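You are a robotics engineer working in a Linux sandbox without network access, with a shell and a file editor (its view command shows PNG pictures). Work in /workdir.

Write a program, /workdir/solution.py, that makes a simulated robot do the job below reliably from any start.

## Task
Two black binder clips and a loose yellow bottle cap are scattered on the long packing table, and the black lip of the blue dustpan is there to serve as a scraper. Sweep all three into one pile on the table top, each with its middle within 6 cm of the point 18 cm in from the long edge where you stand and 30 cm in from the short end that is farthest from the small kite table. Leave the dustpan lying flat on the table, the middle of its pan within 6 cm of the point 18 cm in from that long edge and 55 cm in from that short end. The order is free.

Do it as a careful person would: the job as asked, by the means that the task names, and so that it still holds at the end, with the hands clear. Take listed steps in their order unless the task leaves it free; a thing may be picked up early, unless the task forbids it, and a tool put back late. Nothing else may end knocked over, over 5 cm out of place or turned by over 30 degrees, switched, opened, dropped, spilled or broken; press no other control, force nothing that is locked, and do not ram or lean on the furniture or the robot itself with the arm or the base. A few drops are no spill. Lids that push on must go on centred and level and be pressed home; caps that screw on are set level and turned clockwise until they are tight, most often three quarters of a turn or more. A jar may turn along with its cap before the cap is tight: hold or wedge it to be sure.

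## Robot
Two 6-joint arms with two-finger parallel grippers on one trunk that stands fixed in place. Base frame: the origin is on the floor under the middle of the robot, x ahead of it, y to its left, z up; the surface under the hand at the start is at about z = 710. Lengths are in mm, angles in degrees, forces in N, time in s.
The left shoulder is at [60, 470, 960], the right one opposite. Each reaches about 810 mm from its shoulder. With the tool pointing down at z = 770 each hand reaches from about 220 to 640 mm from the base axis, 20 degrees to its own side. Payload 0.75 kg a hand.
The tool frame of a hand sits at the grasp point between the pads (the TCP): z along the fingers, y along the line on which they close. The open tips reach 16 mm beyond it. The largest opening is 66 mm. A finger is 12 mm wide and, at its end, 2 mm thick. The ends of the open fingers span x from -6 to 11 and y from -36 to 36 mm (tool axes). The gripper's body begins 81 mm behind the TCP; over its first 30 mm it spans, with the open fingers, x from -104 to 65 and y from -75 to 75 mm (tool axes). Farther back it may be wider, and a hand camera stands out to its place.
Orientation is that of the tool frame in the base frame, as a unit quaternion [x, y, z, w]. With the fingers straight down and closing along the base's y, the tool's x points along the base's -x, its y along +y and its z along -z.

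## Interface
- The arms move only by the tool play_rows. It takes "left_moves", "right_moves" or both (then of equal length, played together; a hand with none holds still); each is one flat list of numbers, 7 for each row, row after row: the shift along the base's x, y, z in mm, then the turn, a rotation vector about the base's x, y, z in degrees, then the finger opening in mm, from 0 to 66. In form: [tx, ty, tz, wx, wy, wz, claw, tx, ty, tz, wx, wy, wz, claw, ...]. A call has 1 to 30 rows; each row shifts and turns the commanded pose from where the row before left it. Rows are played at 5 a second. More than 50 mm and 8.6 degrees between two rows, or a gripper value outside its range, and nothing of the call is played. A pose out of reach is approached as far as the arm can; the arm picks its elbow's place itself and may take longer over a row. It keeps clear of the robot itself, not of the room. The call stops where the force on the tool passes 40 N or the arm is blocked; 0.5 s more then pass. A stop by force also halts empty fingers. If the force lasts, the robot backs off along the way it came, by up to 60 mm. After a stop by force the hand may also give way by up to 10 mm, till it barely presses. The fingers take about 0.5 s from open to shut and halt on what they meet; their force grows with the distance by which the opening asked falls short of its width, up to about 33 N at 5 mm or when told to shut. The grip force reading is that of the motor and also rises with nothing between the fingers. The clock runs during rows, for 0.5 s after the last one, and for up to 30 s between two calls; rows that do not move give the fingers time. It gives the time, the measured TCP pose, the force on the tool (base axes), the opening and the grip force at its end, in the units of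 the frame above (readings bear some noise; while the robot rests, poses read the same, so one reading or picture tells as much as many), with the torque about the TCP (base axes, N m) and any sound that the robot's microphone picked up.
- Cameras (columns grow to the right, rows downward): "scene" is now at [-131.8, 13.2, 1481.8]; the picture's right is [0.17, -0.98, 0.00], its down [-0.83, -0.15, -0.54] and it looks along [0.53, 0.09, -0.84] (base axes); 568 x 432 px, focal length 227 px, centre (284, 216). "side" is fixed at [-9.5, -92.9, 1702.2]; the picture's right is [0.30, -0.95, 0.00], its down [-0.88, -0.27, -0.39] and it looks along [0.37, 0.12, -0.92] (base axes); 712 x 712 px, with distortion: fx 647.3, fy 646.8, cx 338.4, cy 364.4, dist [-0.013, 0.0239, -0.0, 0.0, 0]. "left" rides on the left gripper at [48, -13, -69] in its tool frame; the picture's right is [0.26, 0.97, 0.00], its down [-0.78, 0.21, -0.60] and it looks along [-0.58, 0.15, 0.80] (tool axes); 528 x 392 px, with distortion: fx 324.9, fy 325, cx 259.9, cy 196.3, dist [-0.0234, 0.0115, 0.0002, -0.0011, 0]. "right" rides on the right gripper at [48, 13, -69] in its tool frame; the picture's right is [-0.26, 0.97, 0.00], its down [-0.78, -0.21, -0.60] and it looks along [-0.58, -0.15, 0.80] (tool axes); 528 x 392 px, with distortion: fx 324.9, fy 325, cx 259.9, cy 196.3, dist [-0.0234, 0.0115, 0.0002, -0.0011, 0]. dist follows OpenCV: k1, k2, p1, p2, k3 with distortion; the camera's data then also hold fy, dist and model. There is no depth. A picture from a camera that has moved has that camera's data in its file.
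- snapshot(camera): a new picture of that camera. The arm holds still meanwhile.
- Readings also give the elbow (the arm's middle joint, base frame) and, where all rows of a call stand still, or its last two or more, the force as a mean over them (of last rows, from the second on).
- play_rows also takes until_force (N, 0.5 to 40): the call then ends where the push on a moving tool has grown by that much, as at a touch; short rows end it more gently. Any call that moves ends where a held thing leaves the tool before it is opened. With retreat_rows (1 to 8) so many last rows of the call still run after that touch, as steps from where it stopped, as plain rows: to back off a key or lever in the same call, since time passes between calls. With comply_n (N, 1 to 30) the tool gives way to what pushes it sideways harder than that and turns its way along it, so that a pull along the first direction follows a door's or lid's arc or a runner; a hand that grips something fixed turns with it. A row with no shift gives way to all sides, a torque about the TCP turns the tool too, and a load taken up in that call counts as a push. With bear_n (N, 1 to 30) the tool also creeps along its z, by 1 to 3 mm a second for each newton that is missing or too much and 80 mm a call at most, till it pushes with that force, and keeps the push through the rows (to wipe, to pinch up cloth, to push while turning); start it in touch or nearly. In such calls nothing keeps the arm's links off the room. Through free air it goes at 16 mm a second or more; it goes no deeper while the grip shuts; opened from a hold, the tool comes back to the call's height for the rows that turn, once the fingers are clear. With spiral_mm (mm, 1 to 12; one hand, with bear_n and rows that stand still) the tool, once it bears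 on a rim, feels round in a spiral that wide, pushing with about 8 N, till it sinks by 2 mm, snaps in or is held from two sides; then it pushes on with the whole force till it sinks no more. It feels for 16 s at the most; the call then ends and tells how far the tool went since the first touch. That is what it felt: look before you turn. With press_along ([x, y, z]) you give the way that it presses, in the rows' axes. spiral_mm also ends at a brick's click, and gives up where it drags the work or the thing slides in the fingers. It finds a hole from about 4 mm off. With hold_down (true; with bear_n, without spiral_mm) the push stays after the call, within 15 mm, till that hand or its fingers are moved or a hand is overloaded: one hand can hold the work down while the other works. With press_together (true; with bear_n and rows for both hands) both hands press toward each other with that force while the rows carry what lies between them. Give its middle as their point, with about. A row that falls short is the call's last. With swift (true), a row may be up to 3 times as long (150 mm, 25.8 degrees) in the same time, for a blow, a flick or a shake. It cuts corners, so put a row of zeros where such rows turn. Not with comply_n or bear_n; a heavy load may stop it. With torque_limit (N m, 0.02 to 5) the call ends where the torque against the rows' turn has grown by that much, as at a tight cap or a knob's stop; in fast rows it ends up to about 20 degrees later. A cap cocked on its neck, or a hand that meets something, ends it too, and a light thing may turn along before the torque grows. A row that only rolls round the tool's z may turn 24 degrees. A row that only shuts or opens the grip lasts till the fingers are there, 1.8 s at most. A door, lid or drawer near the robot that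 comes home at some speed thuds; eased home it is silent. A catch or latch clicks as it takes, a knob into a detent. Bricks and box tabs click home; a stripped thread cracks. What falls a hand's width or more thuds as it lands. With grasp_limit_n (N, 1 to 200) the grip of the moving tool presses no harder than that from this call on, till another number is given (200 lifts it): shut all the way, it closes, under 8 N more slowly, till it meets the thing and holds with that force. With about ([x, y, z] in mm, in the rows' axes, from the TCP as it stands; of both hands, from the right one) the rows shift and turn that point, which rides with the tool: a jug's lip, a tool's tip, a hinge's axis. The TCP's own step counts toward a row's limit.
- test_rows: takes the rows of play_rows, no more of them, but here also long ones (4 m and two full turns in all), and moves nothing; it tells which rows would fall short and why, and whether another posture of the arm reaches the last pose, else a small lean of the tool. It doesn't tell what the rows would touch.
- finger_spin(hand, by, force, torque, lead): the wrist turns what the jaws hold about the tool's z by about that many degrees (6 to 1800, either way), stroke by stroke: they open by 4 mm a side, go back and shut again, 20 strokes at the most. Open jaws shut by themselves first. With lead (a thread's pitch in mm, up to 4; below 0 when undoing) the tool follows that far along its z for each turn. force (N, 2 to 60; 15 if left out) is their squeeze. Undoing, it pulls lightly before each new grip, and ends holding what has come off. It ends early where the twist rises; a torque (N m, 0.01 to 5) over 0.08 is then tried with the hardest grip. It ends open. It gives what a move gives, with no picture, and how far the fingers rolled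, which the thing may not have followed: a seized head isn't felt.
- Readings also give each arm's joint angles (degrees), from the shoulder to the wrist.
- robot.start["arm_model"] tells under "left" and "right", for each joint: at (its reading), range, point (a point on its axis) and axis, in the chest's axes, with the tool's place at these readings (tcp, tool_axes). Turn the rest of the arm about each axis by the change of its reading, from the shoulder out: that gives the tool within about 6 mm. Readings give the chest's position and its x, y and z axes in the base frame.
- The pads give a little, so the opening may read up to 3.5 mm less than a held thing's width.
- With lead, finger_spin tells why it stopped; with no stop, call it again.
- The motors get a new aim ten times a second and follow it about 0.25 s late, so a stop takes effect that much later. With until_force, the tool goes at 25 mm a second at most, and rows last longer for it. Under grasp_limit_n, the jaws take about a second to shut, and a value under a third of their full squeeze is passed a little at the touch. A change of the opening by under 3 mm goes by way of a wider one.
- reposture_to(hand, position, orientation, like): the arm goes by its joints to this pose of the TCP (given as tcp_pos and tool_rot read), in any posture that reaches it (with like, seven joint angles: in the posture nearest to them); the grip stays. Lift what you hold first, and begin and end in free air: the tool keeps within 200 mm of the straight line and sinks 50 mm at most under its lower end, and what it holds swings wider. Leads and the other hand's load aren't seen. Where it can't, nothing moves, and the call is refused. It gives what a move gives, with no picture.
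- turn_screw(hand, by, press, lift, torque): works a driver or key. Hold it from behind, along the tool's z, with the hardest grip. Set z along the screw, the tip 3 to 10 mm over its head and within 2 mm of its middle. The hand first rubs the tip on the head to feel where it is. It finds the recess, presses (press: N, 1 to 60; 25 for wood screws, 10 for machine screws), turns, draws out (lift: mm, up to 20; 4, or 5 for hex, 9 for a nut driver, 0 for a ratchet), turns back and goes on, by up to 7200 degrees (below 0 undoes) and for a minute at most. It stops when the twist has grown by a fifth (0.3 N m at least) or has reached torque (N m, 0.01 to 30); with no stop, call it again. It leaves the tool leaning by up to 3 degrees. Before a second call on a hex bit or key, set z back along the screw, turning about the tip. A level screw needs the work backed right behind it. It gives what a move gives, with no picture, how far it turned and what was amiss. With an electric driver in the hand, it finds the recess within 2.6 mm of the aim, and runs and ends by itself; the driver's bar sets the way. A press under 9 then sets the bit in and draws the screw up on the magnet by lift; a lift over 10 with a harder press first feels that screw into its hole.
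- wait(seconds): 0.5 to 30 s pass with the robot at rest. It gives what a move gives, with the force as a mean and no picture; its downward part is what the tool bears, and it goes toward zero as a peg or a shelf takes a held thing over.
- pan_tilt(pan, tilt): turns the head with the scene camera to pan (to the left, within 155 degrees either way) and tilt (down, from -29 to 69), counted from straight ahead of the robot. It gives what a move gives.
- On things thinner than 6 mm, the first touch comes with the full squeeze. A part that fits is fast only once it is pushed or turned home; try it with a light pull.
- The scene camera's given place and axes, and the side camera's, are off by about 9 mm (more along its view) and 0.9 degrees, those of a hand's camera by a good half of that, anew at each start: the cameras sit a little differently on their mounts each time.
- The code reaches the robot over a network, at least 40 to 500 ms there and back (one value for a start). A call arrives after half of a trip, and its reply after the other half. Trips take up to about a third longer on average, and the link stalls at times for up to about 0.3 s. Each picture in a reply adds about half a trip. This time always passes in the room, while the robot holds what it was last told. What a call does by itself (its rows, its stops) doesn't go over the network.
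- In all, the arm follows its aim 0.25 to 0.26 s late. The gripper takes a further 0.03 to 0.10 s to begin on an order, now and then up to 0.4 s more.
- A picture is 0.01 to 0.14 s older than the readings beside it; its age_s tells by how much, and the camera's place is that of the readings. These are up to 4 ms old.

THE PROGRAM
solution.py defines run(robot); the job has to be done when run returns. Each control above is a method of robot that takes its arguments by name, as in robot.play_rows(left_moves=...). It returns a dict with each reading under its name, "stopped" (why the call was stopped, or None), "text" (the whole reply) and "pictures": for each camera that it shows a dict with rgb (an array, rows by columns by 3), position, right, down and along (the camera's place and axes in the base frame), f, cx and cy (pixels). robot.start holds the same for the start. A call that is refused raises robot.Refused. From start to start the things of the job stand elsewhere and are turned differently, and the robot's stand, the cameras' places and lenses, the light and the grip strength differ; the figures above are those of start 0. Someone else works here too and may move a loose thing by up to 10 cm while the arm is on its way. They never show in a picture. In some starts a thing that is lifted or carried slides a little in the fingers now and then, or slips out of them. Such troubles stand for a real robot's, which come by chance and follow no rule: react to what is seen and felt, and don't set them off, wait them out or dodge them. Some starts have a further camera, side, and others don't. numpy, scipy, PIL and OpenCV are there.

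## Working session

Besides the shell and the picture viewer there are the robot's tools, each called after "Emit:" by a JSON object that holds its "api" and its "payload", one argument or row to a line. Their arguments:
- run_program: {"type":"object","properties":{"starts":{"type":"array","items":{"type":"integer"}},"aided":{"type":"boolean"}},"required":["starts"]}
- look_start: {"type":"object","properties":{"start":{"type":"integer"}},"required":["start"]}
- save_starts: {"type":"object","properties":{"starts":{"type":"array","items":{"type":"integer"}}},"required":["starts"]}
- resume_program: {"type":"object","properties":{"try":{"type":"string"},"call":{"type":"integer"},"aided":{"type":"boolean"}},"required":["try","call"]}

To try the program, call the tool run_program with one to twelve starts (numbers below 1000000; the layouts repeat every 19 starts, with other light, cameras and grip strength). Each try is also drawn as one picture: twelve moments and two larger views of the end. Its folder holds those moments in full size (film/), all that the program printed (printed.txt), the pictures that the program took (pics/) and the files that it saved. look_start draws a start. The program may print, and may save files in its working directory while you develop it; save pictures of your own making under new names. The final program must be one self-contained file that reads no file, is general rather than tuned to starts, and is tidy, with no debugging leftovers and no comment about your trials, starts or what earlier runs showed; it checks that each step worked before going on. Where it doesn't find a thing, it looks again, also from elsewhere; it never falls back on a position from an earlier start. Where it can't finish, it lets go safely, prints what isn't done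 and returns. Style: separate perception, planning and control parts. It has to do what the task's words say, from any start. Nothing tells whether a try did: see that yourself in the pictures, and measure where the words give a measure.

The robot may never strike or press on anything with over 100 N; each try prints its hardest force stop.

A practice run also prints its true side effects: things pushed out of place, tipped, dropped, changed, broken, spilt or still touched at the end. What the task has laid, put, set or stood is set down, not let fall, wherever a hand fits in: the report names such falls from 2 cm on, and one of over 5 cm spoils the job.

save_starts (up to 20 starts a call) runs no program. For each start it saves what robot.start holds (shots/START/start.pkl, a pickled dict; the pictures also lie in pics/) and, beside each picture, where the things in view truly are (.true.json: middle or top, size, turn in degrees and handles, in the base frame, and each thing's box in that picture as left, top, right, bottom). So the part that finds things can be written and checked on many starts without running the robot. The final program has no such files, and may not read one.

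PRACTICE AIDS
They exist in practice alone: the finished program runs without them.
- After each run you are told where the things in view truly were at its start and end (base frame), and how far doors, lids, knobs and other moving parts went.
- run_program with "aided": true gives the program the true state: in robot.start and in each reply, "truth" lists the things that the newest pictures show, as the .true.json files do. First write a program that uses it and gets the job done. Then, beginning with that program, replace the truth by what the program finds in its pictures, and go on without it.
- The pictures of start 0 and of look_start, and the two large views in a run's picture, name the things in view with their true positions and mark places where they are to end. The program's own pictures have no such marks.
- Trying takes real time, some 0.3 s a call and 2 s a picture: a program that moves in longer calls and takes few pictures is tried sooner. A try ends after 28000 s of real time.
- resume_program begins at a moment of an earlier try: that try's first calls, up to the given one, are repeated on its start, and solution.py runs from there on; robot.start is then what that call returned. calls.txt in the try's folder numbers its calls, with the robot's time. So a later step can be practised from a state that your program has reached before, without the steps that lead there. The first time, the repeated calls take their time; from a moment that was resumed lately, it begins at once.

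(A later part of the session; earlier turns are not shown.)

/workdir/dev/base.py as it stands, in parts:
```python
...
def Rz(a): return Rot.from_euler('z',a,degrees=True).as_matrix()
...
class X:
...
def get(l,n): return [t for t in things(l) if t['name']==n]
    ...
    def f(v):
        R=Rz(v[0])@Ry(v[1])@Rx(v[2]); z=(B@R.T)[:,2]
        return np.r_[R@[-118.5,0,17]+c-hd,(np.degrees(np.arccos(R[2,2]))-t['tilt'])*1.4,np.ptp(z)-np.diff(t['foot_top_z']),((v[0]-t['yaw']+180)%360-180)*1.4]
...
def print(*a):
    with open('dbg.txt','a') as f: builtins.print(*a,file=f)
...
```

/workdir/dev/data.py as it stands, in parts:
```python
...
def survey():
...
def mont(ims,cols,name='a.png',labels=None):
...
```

View /workdir/pics/a.png

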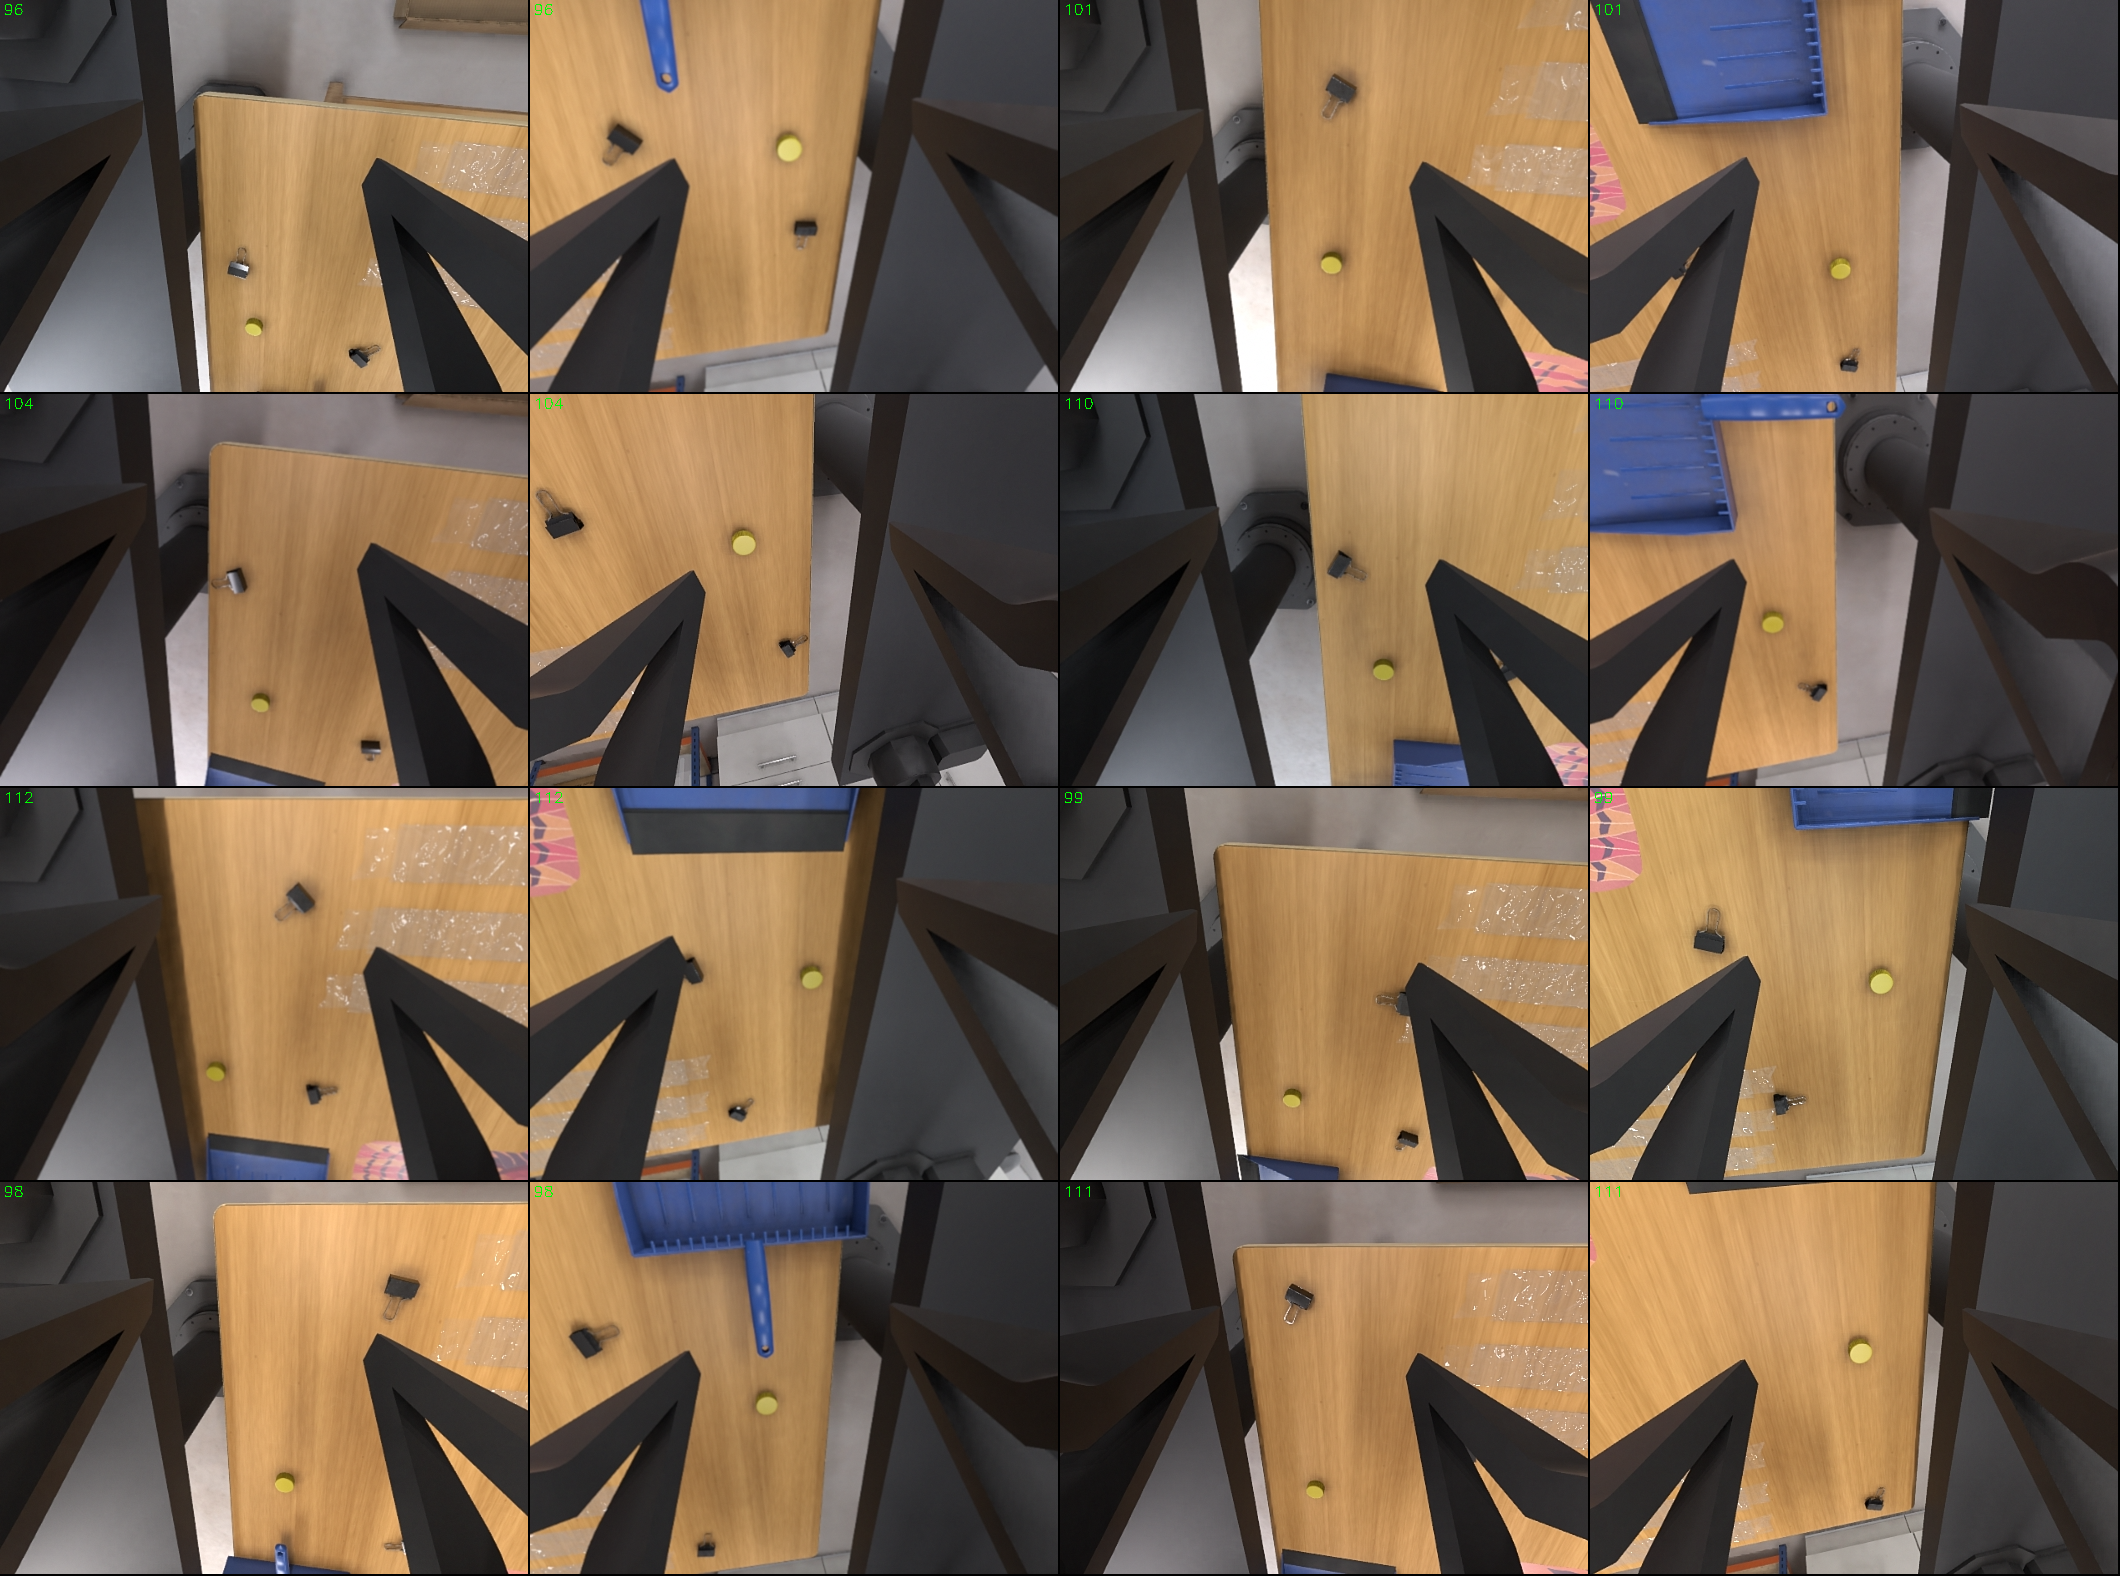

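View /workdir/pics/b.png

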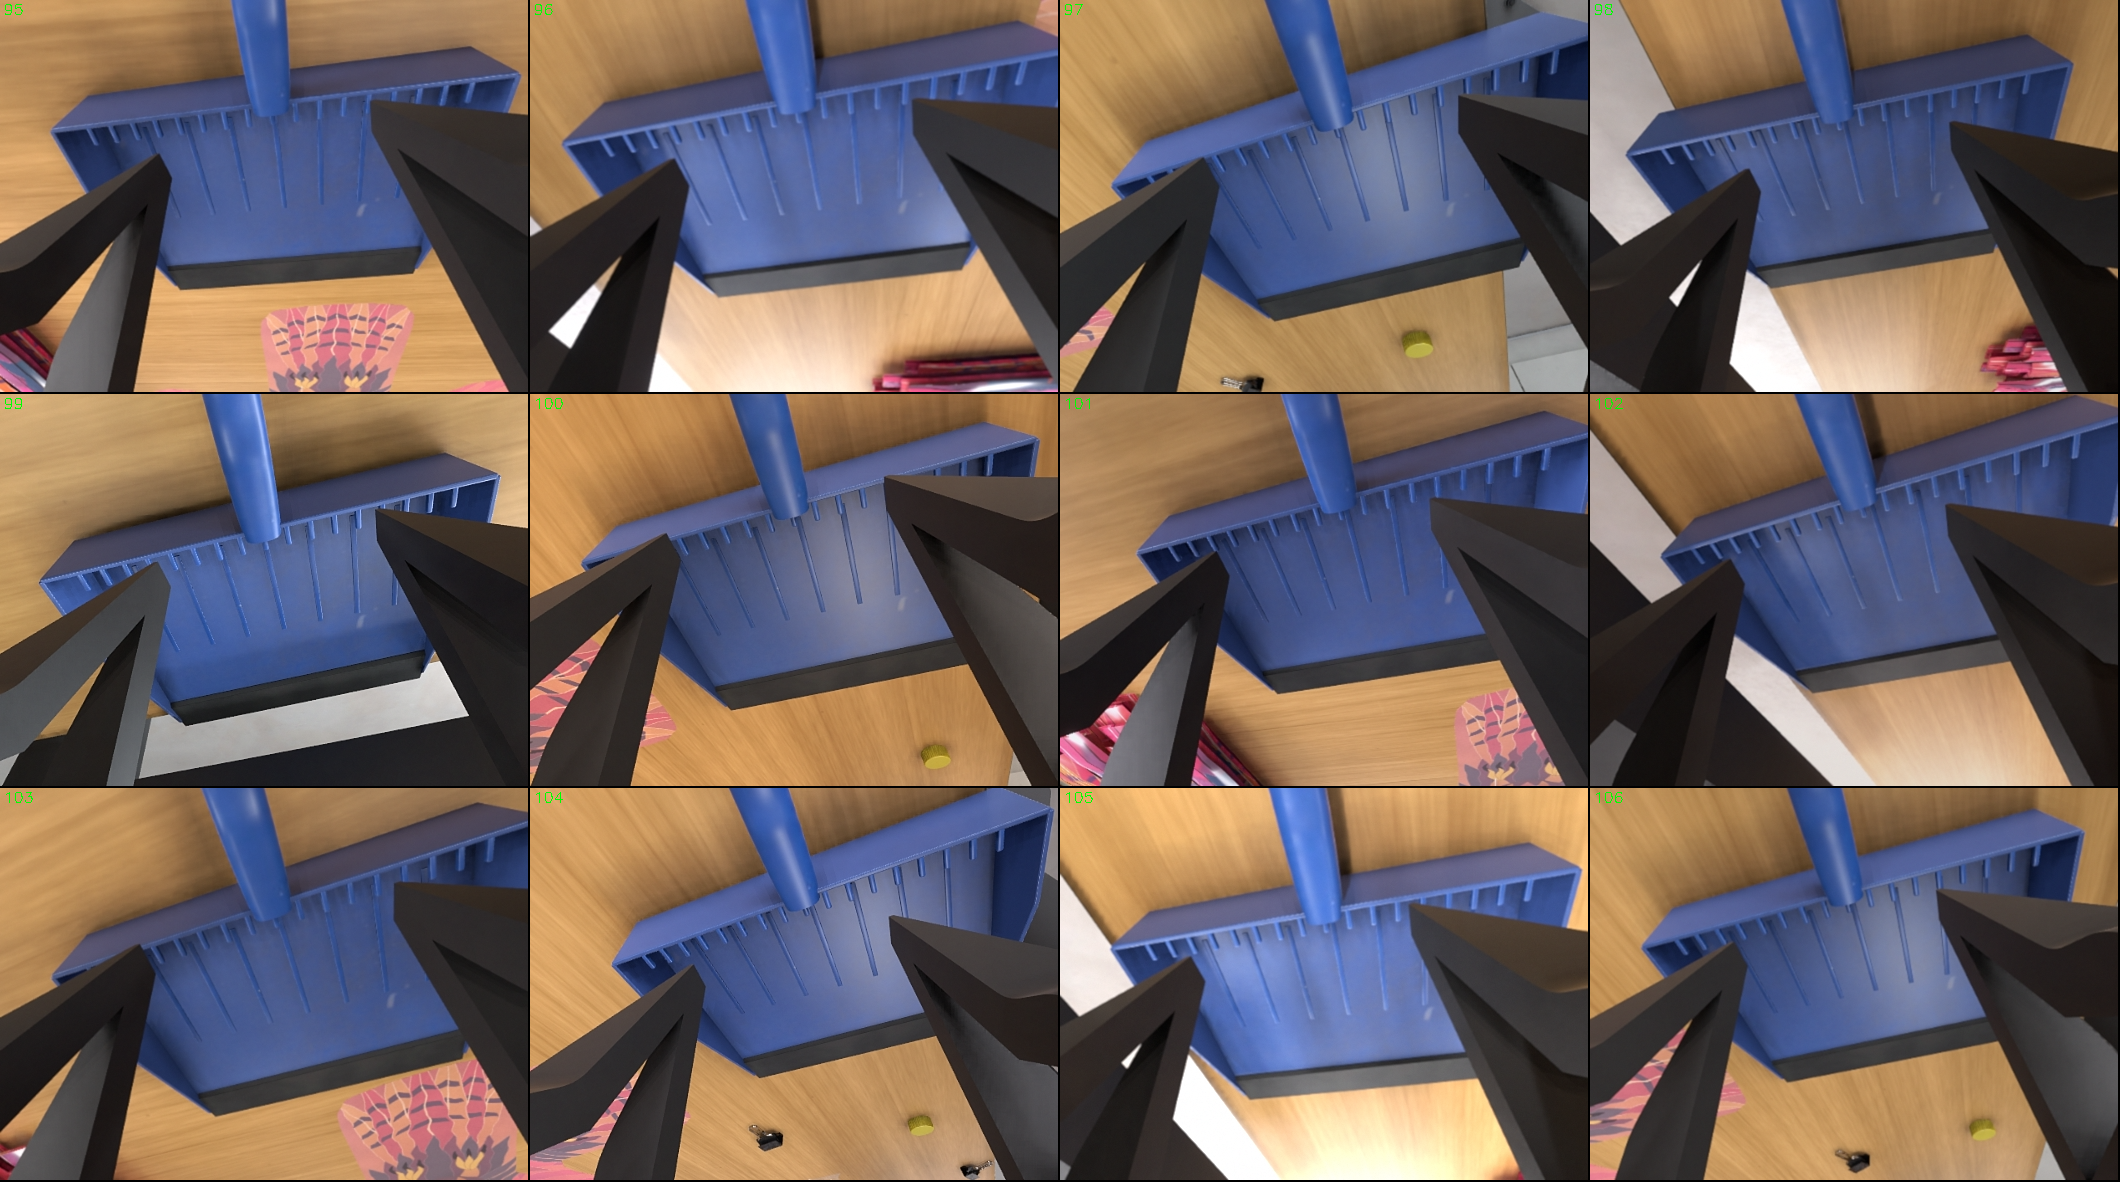

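```bash
mkdir -p /workdir/src; cd /workdir/dev; cat > v0.py <<'E'
import copy, cv2, numpy as np
from scipy import ndimage
from scipy.optimize import least_squares
from scipy.spatial.transform import Rotation
TABLE_Z=710.
class View:
    def __init__(self, picture):
        self.rgb = np.asarray(picture["rgb"], np.float32)
        self.eye = np.array(picture["position"], float)
        self.axes = np.array([picture[k] for k in ("right", "down", "along")], float)
        self.focal = np.array([picture["f"], picture.get("fy", picture["f"])], float)
        self.centre = np.array([picture["cx"], picture["cy"]], float)-OFF
        self.dist = np.array(picture.get("dist", np.zeros(5)), float)
    def corrected(self, error):
        view = copy.copy(self)
        view.eye = self.eye + error[:3] @ self.axes
        view.axes = Rotation.from_rotvec(error[3:], degrees=True).as_matrix().T @ self.axes
        return view
    def project(self, points):
        local = (np.asarray(points, float) - self.eye) @ self.axes.T
        flat = local[..., :2] / np.maximum(local[..., 2:], 1.0)
        r2 = np.minimum((flat ** 2).sum(-1, keepdims=True), 2.0)
        k1, k2, p1, p2 = self.dist[:4]
        tangent = np.array([p2, p1])
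        gain = 1 + k1 * r2 + k2 * r2 ** 2 + 2 * (flat @ tangent)[..., None]
        return (flat * gain + r2 * tangent) * self.focal + self.centre
    def ground(self, pixels, z):
        K = np.array([[self.focal[0], 0, self.centre[0]], [0, self.focal[1], self.centre[1]], [0, 0, 1]])
        flat = cv2.undistortPoints(np.array(pixels, float).reshape(-1, 1, 2), K, self.dist).reshape(-1, 2)
        rays = np.c_[flat, np.ones(len(flat))] @ self.axes
        return (self.eye + rays * ((z - self.eye[2]) / rays[:, 2:]))[:, :2]
OFF=0.5
E
cat > cal.py <<'E'
from v0 import *
from data import *
S=survey()
def edgepts(P):
    xf,xb,w,z=P; out=[]
    for t in np.linspace(-330,330,40): out.append(([xf,t,z],[1,0,0]))
    for t in np.r_[np.linspace(-520,-90,20),np.linspace(90,520,20)]: out.append(([xb,t,z],[-1,0,0]))
    for s in(-1,1):
        for t in np.linspace(-220,160,30): out.append(([t,s*w,z],[0,s,0]))
    return np.array(out,float).transpose(1,0,2)
def measure(v,P,reach):
    p,n=edgepts(P); st=np.arange(-reach,reach+.1,.5)
    uv=v.project(p[:,None]+n[:,None]*st[:,None]).astype(np.float32)
    g=cv2.remap(v.rgb[...,0],uv[...,0],uv[...,1],cv2.INTER_LINEAR,borderMode=cv2.BORDER_REPLICATE)
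    d=ndimage.gaussian_filter1d(g,4,axis=1,order=1,mode='nearest'); k=d.argmax(1); i=np.arange(len(k))
    px=uv[i,k]; ok=(d[i,k]>2)&(px>2).all(1)&(px<[565,429]).all(1)
    return px[ok],ok
def res(v,e,P,px,ok):
    p,n=edgepts(P); return ((v.corrected(e).ground(px,P[3])-p[ok,:2])*n[ok,:2]).sum(1)
sig=np.array([6,6,10,.7,.7,.7])
def calib(v,P):
    e=np.zeros(6)
    for reach,sc in((45,3),(8,1)):
        px,ok=measure(v.corrected(e),P,reach)
        e=least_squares(lambda e:np.r_[res(v,e,P,px,ok),e/sig],e,loss='soft_l1' if sc>1 else 'cauchy',f_scale=sc).x
    return e,px,ok
if __name__=='__main__':
  P=np.array([172,-240,595,858.]); V={k:View(S[k]['scene_ahead']) for k in S}; M={k:calib(V[k],P) for k in S}
  caps={}
  for k in S:
    t=[t for t in S[k]['scene_ahead']['truth'] if t['name']=='lid']
    if not t or k==112: continue
    c=np.array(t[0]['centre']); u=V[k].corrected(M[k][0]).project(c).round().astype(int)
    w=V[k].rgb[u[1]-8:u[1]+9,u[0]-8:u[0]+9]; f=np.clip((w[...,1]/w[...,0]-.8)/.15,0,1)*(w[...,2]<.6*w[...,1]); cy,cx=ndimage.center_of_mass(f)
    caps[k]=(c,u+[cx-8,cy-8])
  def F(x):
    P=x[:4]; r=[]
    for i,k in enumerate(S):
        e=x[4+6*i:10+6*i]; r+=[res(V[k],e,P,*M[k][1:]),e/sig]
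        if k in caps: r.append(V[k].corrected(e).ground([caps[k][1]],719)[0]-caps[k][0][:2])
    return np.concatenate(r)
  r=least_squares(F,np.r_[P,np.concatenate([M[k][0] for k in S])],loss='soft_l1',max_nfev=25); P=r.x[:4]; print(P)
  np.set_printoptions(suppress=True,precision=2)
  E=[]
  for k in S:
    e,px,ok=calib(V[k],P); E.append(e); rr=res(V[k],e,P,px,ok)
    print(k,e,ok.sum(),np.median(abs(rr)).round(2),*( [V[k].corrected(e).ground([caps[k][1]],719)[0]-caps[k][0][:2],V[k].ground([caps[k][1]],719)[0]-caps[k][0][:2]] if k in caps else []))
  print(np.mean(E,0),np.std(E,0))
E
time python3 cal.py
```

```text
[ -73.56966655 -163.05522434  129.30875916 1332.4326655 ]
95 [-7.75  6.15 -0.05  1.96  2.24  0.53] 50 0.48 [ 30.42 -23.97] [1.41 3.68]
96 [-3.77 -0.52  9.31 -0.59  2.16 -0.26] 58 0.6 [ -4.67 -26.81] [4.93 0.06]
97 [-1.48  2.06  1.05 -0.44 -0.09  0.25] 51 0.32 [ 5.45 -5.12] [16.59 -7.98]
98 [-28.07   7.2   -0.32   2.32   8.01   0.34] 40 0.44 [ 38.42 -76.39] [ 3.13 20.41]
99 [0.55 4.55 6.75 1.73 2.17 0.16] 50 0.58 [ 24.25 -27.67] [0.46 5.87]
100 [-17.15  -4.6   16.78  -2.87   4.88  -0.54] 48 0.28 [-29.72 -79.22] [ 17.69 -25.03]
101 [ 0.86 -8.83  4.81 -3.97  0.    0.3 ] 40 0.53 [-52.78  -4.07] [6.31 2.57]
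102 [-17.51  -6.42  12.3   -2.39   5.82  -0.03] 48 0.36 [-36.59 -72.27] [-4.   -6.05]
103 [-12.43  -8.35  11.95  -3.94   4.62   0.75] 49 0.83 [-51.7  -52.85] [9.28 3.08]
104 [-0.45  0.68  4.83  0.03  1.18 -0.6 ] 39 0.62 [ 1.75 -4.69] [ 2.47 11.49]
105 [ 12.6  -18.7    7.34  -7.56   0.19   0.02] 37 0.35 [-97.66  -9.42] [3.35 5.09]
106 [-0.36  0.08  5.3  -0.01 -0.19  0.52] 46 0.32 [-0.73 -2.26] [ 0.63 -4.61]
107 [-1.99  1.63  5.4   0.11 -0.67 -0.35] 50 0.27 [ 9.09 -5.61] [  9.93 -18.53]
108 [ 1.46 -0.59  3.1  -0.12  0.22  0.44] 48 0.2 [-3.13  5.01] [-1.44 10.87]
109 [-16.54 -12.46  10.42  -5.52   4.74  -0.01] 49 1.16 [-74.16 -52.49] [ 6.82 -3.31]
110 [ 2.62 -3.11  1.37 -2.96 -0.88  1.1 ] 47 0.62 [-27.71   2.57] [23.3  -2.85]
111 [-2.25 -4.77 11.63 -1.8   2.99 -0.13] 51 1.28 [-30.18 -40.45] [-5.06  0.03]
112 [-0.36  1.78  2.92 -0.33  0.09 -0.54] 51 0.19
113 [  6.86 -25.52   8.36  -9.63  -0.31   0.13] 40 0.57 [-136.44  -14.46] [ -6.04 -10.26]
[-4.48 -3.67  6.49 -1.89  1.96  0.11] [9.56 8.16 4.59 3.1  2.5  0.45]
real	0m9.743s
user	0m11.410s
sys	0m0.315s
```

```bash
cd /workdir/dev; cat > t.py <<'E'
from cal import *
np.set_printoptions(suppress=True,precision=1,linewidth=200)
P=np.array([172,-240,595,858.])
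for k in (95,96,110):
    v=View(S[k]['scene_ahead']); px,ok=measure(v,P,45); r=np.full(len(ok),np.nan); r[ok]=res(v,np.zeros(6),P,px,ok); print(r[::3])
print(v.ground([[300,200],[200,364],[27,363],[82,203]],858))
E
python3 t.py
```

```text
[ -4.   -5.    nan  -6.   -6.   -6.   -6.   -6.5  -6.5  -7.5  -8.5  -8.5  -8.5  -9.   -8.5  -8.5  -7.5  -7.   -7.   -6.   -4.5  -4.   -3.   -3.   -2.5  -2.   -1.5   nan -17.5 -17.5 -18.5 -18.5 -19.
 -19.5 -18.5  11.  -21.    nan -15.5 -15.5 -14.5 -14.5 -15.  -14.4  -9.9  27.6 -13.4]
[ -6.5  -6.5  -6.5  -6.5  -6.5  -6.   -5.   -3.5  -3.   -3.5  -3.   -3.    nan  -3.5   2.5   2.5   2.    1.    0.5  -0.   -2.5  -3.5  -4.   -4.   -5.5  -6.   -6.5 -16.  -15.  -15.  -14.  -13.  -13.
 -11.   -8.   41.  -10.   -7.5  -7.5  -6.5  -8.   -8.5  -7.   -8.5  -5.   41.5  -7.5]
[ 31.5  15.   31.   14.5  12.   12.   11.5  11.    9.    8.5   8.   34.   21.   21.  -27.  -26.5 -26.  -25.  -25.  -24.  -22.  -21.5 -21.5 -20.5 -20.  -19.5 -19.   -9.5  -9.5  -9.   -8.5  -8.   -8.5
  -7.5  -7.5   2.  -42.  -38.  -37.  -35.  -35.  -32.5 -32.  -31.  -29.   13.  -28. ]
[[ 178.8  -46.4]
 [-219.3  179.9]
 [-217.5  553.5]
 [ 169.3  564.1]]
```

```bash
cd /workdir/dev; sed -i 's/\*n\[ok,:2\]).sum(1)$/*n[ok,:2]).sum(1)*613\/(1471-P[3])/; s/P=np.array(\[172,-240,595,858.\])/P=np.array([172,-238,580,858.])/; s/loss=.soft_l1.,max_nfev=25/loss="cauchy",max_nfev=40/' cal.py; time python3 cal.py
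```

```text
[ 169.07602666 -233.77240969  581.60297468  849.11799218]
95 [-0.01  1.14  5.55  0.05  0.24  0.36] 127 0.26 [ 0.25 -0.85] [1.41 3.68]
96 [ 5.95 -3.85 14.13 -0.47 -0.32 -0.45] 131 0.21 [0.61 0.68] [4.93 0.06]
97 [-3.45  7.79  3.24 -0.33 -0.24  0.29] 121 0.16 [0.5  0.79] [16.64 -6.67]
98 [14.14 -4.47 -4.63 -0.51  0.47 -0.04] 102 0.17 [-0.2   1.65] [ 3.18 22.8 ]
99 [ 2.44 -2.23 -3.38 -0.16  0.16 -0.05] 123 0.21 [0.52 1.14] [0.45 5.91]
100 [-8.11  2.51 12.8  -0.71 -1.01 -0.67] 134 0.29 [-0.43 -0.48] [ 17.69 -25.03]
101 [ 1.78  2.21  4.86 -0.24  0.05  0.37] 126 0.26 [-0.46 -1.97] [6.31 2.57]
102 [ 3.08  3.32 -5.47  0.41 -0.5  -0.21] 132 0.16 [-0.12 -1.54] [-4.   -6.05]
103 [ 4.5   6.76  0.2  -0.05 -0.14  0.7 ] 132 0.16 [ 0.24 -0.7 ] [9.28 3.08]
104 [-1.92  0.74 19.35  0.09  1.03 -0.65] 99 0.16 [0.32 2.02] [ 2.49 14.08]
105 [ 2.21 -0.64  7.27 -0.19  0.14 -0.  ] 99 0.09 [0.18 4.52] [3.38 8.65]
106 [-1.04 -0.38 21.73  0.14 -0.25  0.54] 128 0.17 [-0.1  -0.27] [ 0.63 -4.61]
107 [-3.5   4.04 23.34 -0.05 -0.98 -0.35] 125 0.2 [0.31 1.12] [  9.9 -17.3]
108 [ 4.57 -6.03 12.69 -0.23  0.3   0.45] 127 0.18 [-0.14  0.25] [-1.44 10.87]
109 [ 1.98  6.46 -9.64  0.01 -0.38 -0.07] 129 0.27 [1.01 0.16] [ 6.82 -3.31]
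110 [ 0.99  1.1  -1.8  -1.26 -0.43  0.81] 127 0.26 [-0.69 -0.62] [23.29 -2.93]
111 [-4.22  6.25 -6.92  0.68  0.32 -0.51] 128 0.27 [ 0.4  -0.11] [-5.06  0.03]
112 [-5.19  3.74 11.45 -0.46  0.28 -0.5 ] 127 0.17
113 [ 2.12  2.93  5.15  0.6  -0.83  0.15] 104 0.1 [0.72 2.79] [-6.06 -7.44]
[ 0.86  1.65  5.79 -0.14 -0.11  0.01] [4.78 3.81 9.63 0.44 0.51 0.45]
real	0m14.075s
user	0m17.162s
sys	0m0.218s
```

```bash
cd /workdir/dev; cat > t.py <<'E'
from data import *
S=survey(); ims=[]
for k in (96,99,104,112):
  for n in('scene_ahead','left_park','right_pre'):
    a=cv2.GaussianBlur(S[k][n]['rgb'].astype(np.float32),(0,0),.7); r,g,b=a.transpose(2,0,1)
    warm=(r-b)/(r+b+20); green=(g-r)/(g+r+20)
    m=(warm>.25)&(green>-.22)&(green<-.05)&(r>90); w=np.median(a[m],0); ww=np.median(warm[m]); wg=np.median(green[m])
    print(k,n,w,ww.round(2),wg.round(3))
    o=np.full(a.shape,160,np.uint8)
    o[r<.45*w[0]]=0
    o[(warm>.5*ww)&(abs(green-wg)<.08)]=(220,200,160)
    o[(warm>.8*ww)&(abs(green-wg)<.08)]=(200,130,40)
    o[(warm>.3)&(green>wg+.075)]=(0,255,0)
    o[warm<-.08]=(0,160,255);o[warm<-.15]=(0,0,255)
    ims.append(o)
mont(ims,3)
E
python3 t.py
```

```text
96 scene_ahead [200.93924 155.41759 101.30668] 0.31 -0.121
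96 left_park [188.51144 148.10385  96.62319] 0.3 -0.114
96 right_pre [175.4891  133.33931  85.93516] 0.3 -0.126
99 scene_ahead [158.9819  117.99983  72.93251] 0.34 -0.135
99 left_park [178.77402 135.10214  82.39406] 0.34 -0.132
99 right_pre [183.72107 145.70291  95.34982] 0.28 -0.107
104 scene_ahead [187.16245 143.83823  92.3895 ] 0.32 -0.125
104 left_park [166.52002  125.43475   81.740944] 0.32 -0.133
104 right_pre [198.28545 149.96964  94.96761] 0.33 -0.133
112 scene_ahead [199.58171  144.37032   88.632706] 0.36 -0.153
112 left_park [193.63396 148.39766  94.28407] 0.32 -0.126
112 right_pre [176.98967 137.3555   85.07492] 0.32 -0.119
```

View /workdir/pics/a.png

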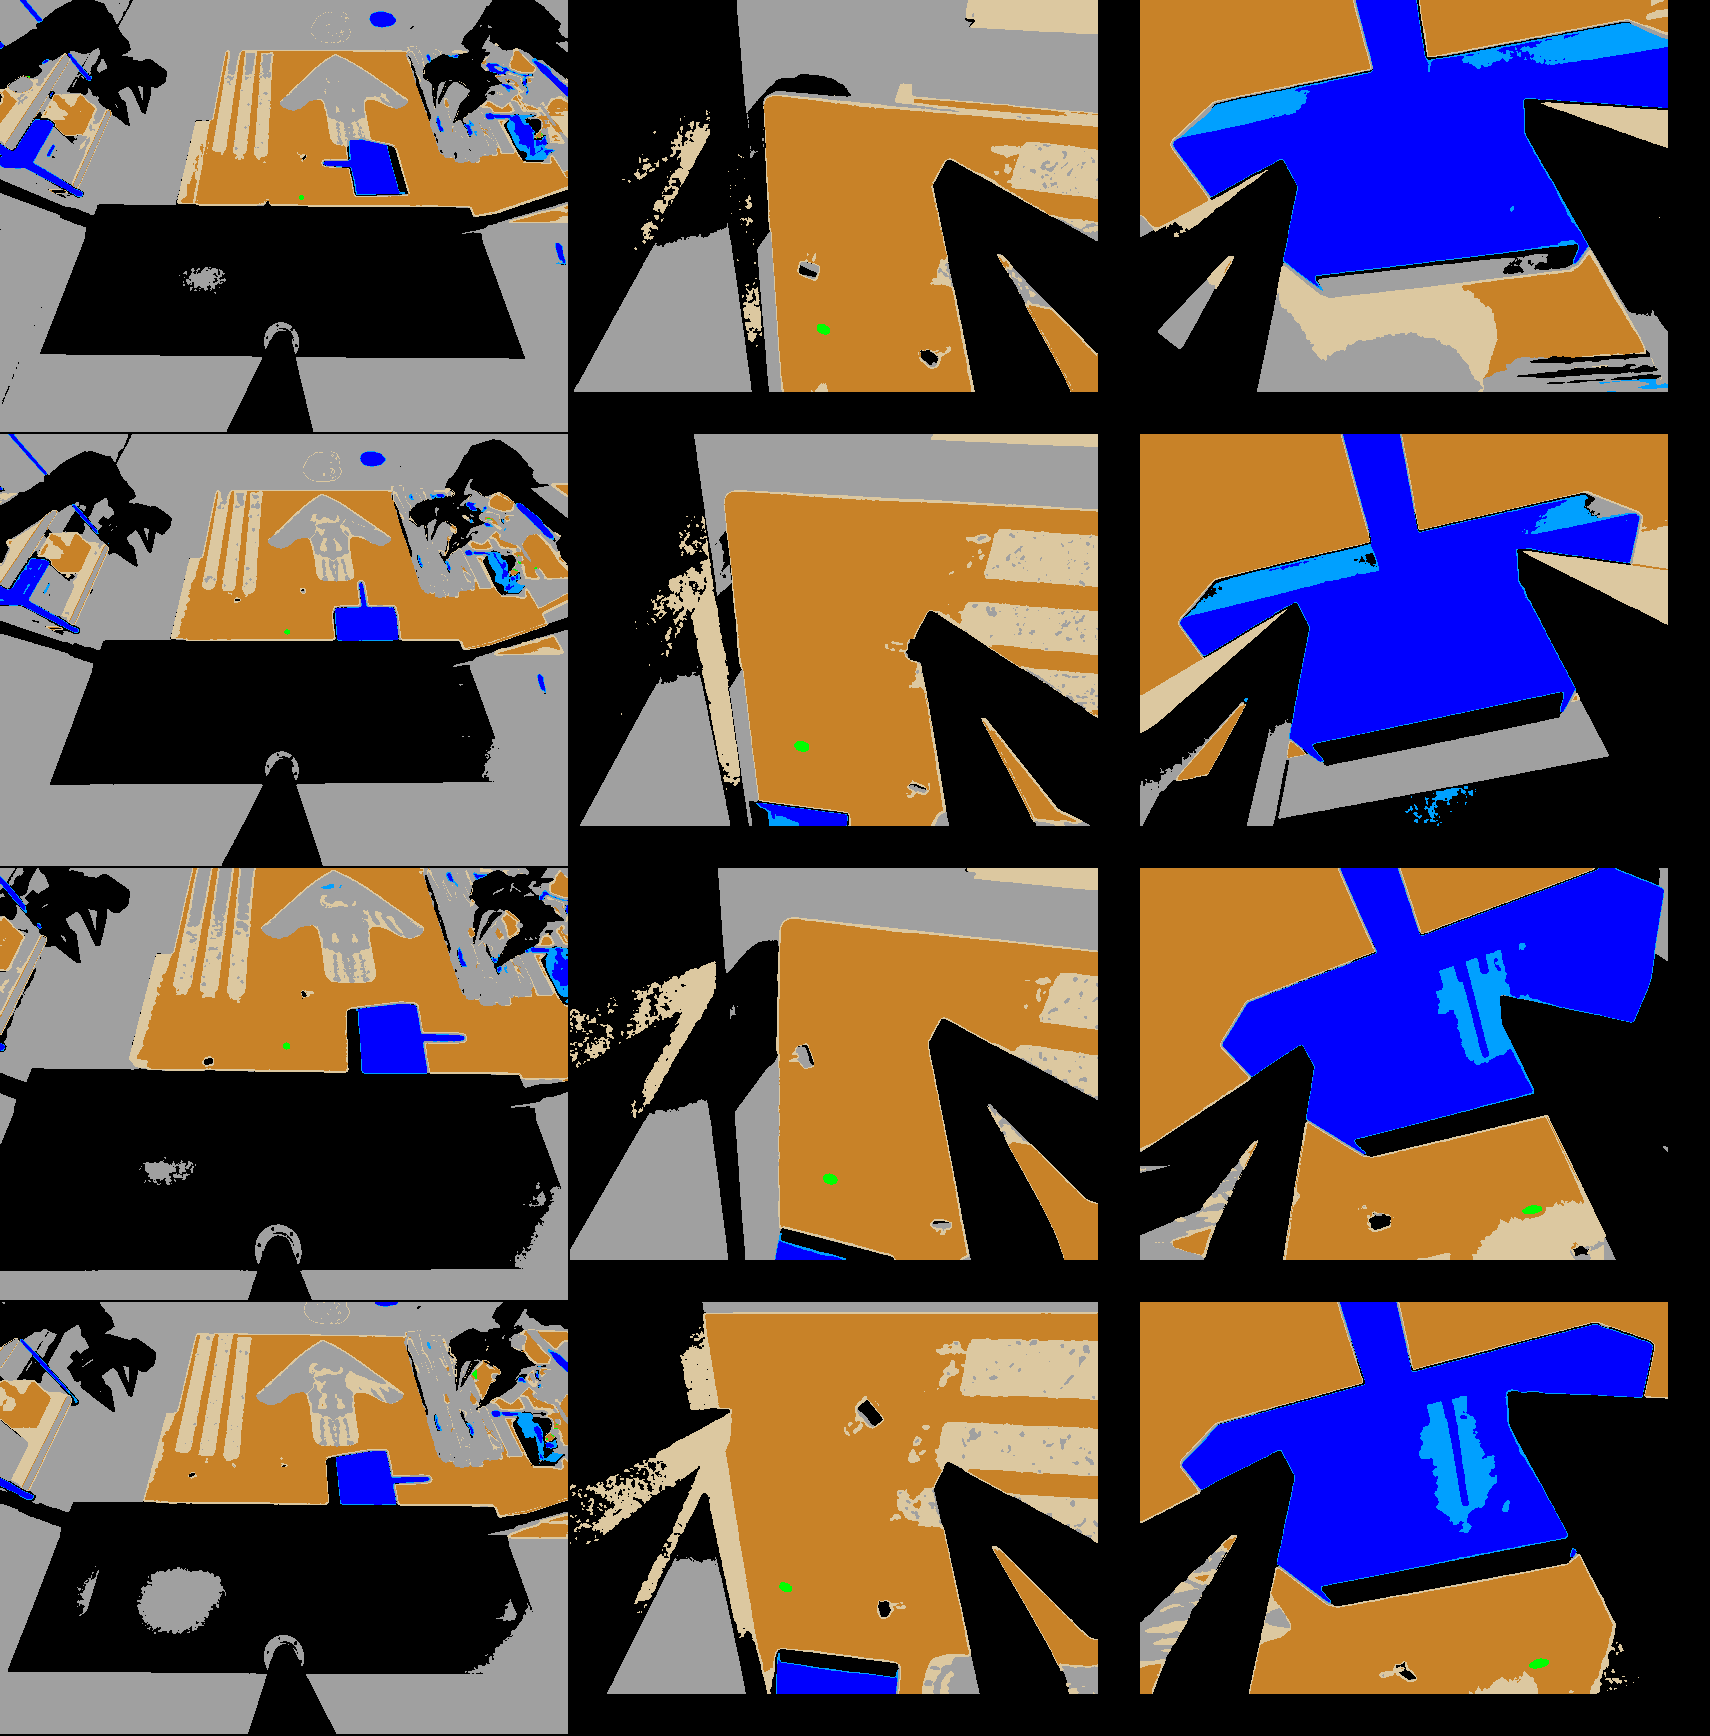

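```bash
cd /workdir/dev; cat > v1.py <<'E'
import copy, cv2, numpy as np
from scipy import ndimage
from scipy.optimize import least_squares
from scipy.spatial.transform import Rotation
class View:
    def __init__(self, picture):
        self.eye = np.array(picture["position"], float)
        self.axes = np.array([picture[k] for k in ("right", "down", "along")], float)
        self.focal = np.array([picture["f"], picture.get("fy", picture["f"])], float)
        self.centre = np.array([picture["cx"], picture["cy"]], float)-.5
        K = np.array([[self.focal[0], 0, self.centre[0]], [0, self.focal[1], self.centre[1]], [0, 0, 1]])
        h,w=picture['rgb'].shape[:2]
        m=cv2.initUndistortRectifyMap(K,np.array(picture.get("dist", np.zeros(5)), float),None,K,(w,h),cv2.CV_32FC1)
        self.rgb=cv2.GaussianBlur(cv2.remap(picture['rgb'].astype(np.float32),*m,cv2.INTER_LINEAR,borderMode=cv2.BORDER_REPLICATE),(0,0),.6)
    def corrected(self, error):
        view = copy.copy(self)
        view.eye = self.eye + error[:3] @ self.axes
        view.axes = Rotation.from_rotvec(error[3:], degrees=True).as_matrix().T @ self.axes
        return view
    def project(self, points):
        local = (np.asarray(points, float) - self.eye) @ self.axes.T
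        return local[..., :2] / np.maximum(local[..., 2:], 1.0) * self.focal + self.centre
def hull(c): return c[cv2.convexHull(c.astype(np.float32),returnPoints=False)[:,0]]
def odist(px,polys):
    best=np.full(len(px),np.inf)
    for c in polys:
        h=hull(c); a=np.roll(h,-1,0)-h; n=a[:,::-1]*[1,-1]/(np.linalg.norm(a,axis=1,keepdims=True)+1e-9)
        best=np.minimum(best,(px@n.T-(h*n).sum(1)).max(1))
    return best
def crossings(f):
    out=[]
    for a,b,st in((f[:,:-1],f[:,1:],[1,0]),(f[:-1],f[1:],[0,1])):
        r,c=np.nonzero(a*b<0); out.append(np.c_[c,r]+np.outer(a[r,c]/(a[r,c]-b[r,c]),st))
    return np.vstack(out)
def at(m,px): return m[px[:,1].round().astype(int),px[:,0].round().astype(int)]
def draw(v,polys,px=None):
    o=v.rgb.clip(0,255).astype(np.uint8).copy()
    for c in polys: cv2.polylines(o,[(hull(c)*16).astype(np.int32)],True,(0,255,0),1,cv2.LINE_AA,4)
    if px is not None: o[px[:,1].round().astype(int),px[:,0].round().astype(int)]=(255,0,0)
    return o
E
cat > panfit.py <<'E'
import cal
from v1 import *
from data import *
from base import Rz
import builtins; print=builtins.print
np.set_printoptions(suppress=True,precision=1,linewidth=200)
S=cal.S; PL=np.array([169.3,-233.6,580.5,850.5]); obs=[]
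for k in S:
  e=cal.calib(cal.View(S[k]['scene_ahead']),PL)[0]
  for n in('scene_ahead','right_pre','right_peek'):
    v=View(S[k][n]); t=[t for t in S[k][n]['truth'] if t['name']=='dustpan']
    if not t: continue
    if n[0]=='s': v=v.corrected(e)
    r,g,b=v.rgb.transpose(2,0,1); warm=(r-b)/(r+b+20); blue=(warm<-.08)&(b>50)
    lab,_=ndimage.label(blue); c=np.bincount(lab.ravel()); c[0]=0
    if c.max()<1000: continue
    blue=lab==c.argmax()
    px=crossings(r-b-25); px=px[at(ndimage.binary_dilation(blue,iterations=2),px)]; px=px[::max(1,len(px)//150)]
    obs.append((k,n,v,px,t[0]))
def model(m):
    x1,w1,h1,x2,w2,x3,w3,h3,x4,w4,r0,r1,z0,z1,xe,xm=m
    body=[[x,s*w,z] for x,w,z in((x1,w1,h1),(x2,w2,0),(x3,w3,h3),(x4,w4,0)) for s in(-1,1)]
    B=np.array(body); a=np.arange(8)*np.pi/4
    ring=lambda x,r,z:np.c_[np.full(8,x),r*np.cos(a),z+r*np.sin(a)]
    return [B[[0,1,2,3,6,7]],B[0::2],B[1::2],np.vstack([ring(x1,r0,z0),ring(xm,r1,z1),ring(xe,4,z1)])]
def polys(o,m,e):
    t=o[4]; R=Rz(t['yaw']); v=o[2].corrected(e)
    return [v.project((p+[171.5,0,0])@R.T+[*t['centre'][:2],710]) for p in model(m)]
sg=lambda o:np.array([1,1,1,.05,.05,.05]) if o[1][0]=='s' else np.array([5,5,5,2,2,2.])
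m=np.array([-215,122,55,-205,116,-5,120,12,0,115,11,12,49,49,-343,-330.]); E=np.zeros((len(obs),6))
f1=lambda o,m,e:np.r_[odist(o[3],polys(o,m,e)),e/sg(o)]
for i,o in enumerate(obs): E[i]=least_squares(lambda e:f1(o,m,e),E[i],loss='soft_l1').x
from scipy.sparse import lil_matrix
N=[len(o[3])+6 for o in obs]; J=lil_matrix((sum(N),len(m)+E.size)); J[:,:len(m)]=1
for i,a in enumerate(np.cumsum([0]+N[:-1])): J[a:a+N[i],len(m)+6*i:len(m)+6*i+6]=1
M=len(m)
r=least_squares(lambda x:np.concatenate([f1(o,x[:M],x[M+6*i:M+6*i+6]) for i,o in enumerate(obs)]),np.r_[m,E.ravel()],jac_sparsity=J,loss='soft_l1',max_nfev=150,x_scale='jac')
m=r.x[:M];E=r.x[M:].reshape(-1,6); print(m,r.cost)
for n in('scene_ahead','right_pre','right_peek'):
    I=[i for i,o in enumerate(obs) if o[1]==n]; print(n,E[I].mean(0),E[I].std(0),np.median([np.median(abs(f1(obs[i],m,E[i]))) for i in I]))
mont([draw(o[2],polys(o,m,e),o[3]) for o,e in list(zip(obs,E))[:9]],3)
E
time python3 panfit.py
```

```text
[-214.8  121.1   48.2 -216.4  119.7 -163.7  122.1   46.7  -10.4  122.9   12.6   11.5   39.2   50.3 -339.1 -325.5] 1228.2356588141513
scene_ahead [ 0.8 -0.1 -0.2  0.   0.  -0. ] [0.6 0.4 0.3 0.  0.  0. ] 0.22963786155737864
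right_pre [-0.4  1.6 -0.7  0.6  0.3 -0.3] [4.7 4.2 8.2 2.3 2.4 2.9] 0.10564397877540443
right_peek [ 3.   2.3 -0.7  1.8 -0.3 -0.2] [12.  16.3  3.7  3.6  2.7  2.6] 0.07417585185782372
real	0m22.289s
user	0m22.023s
sys	0m0.441s
```

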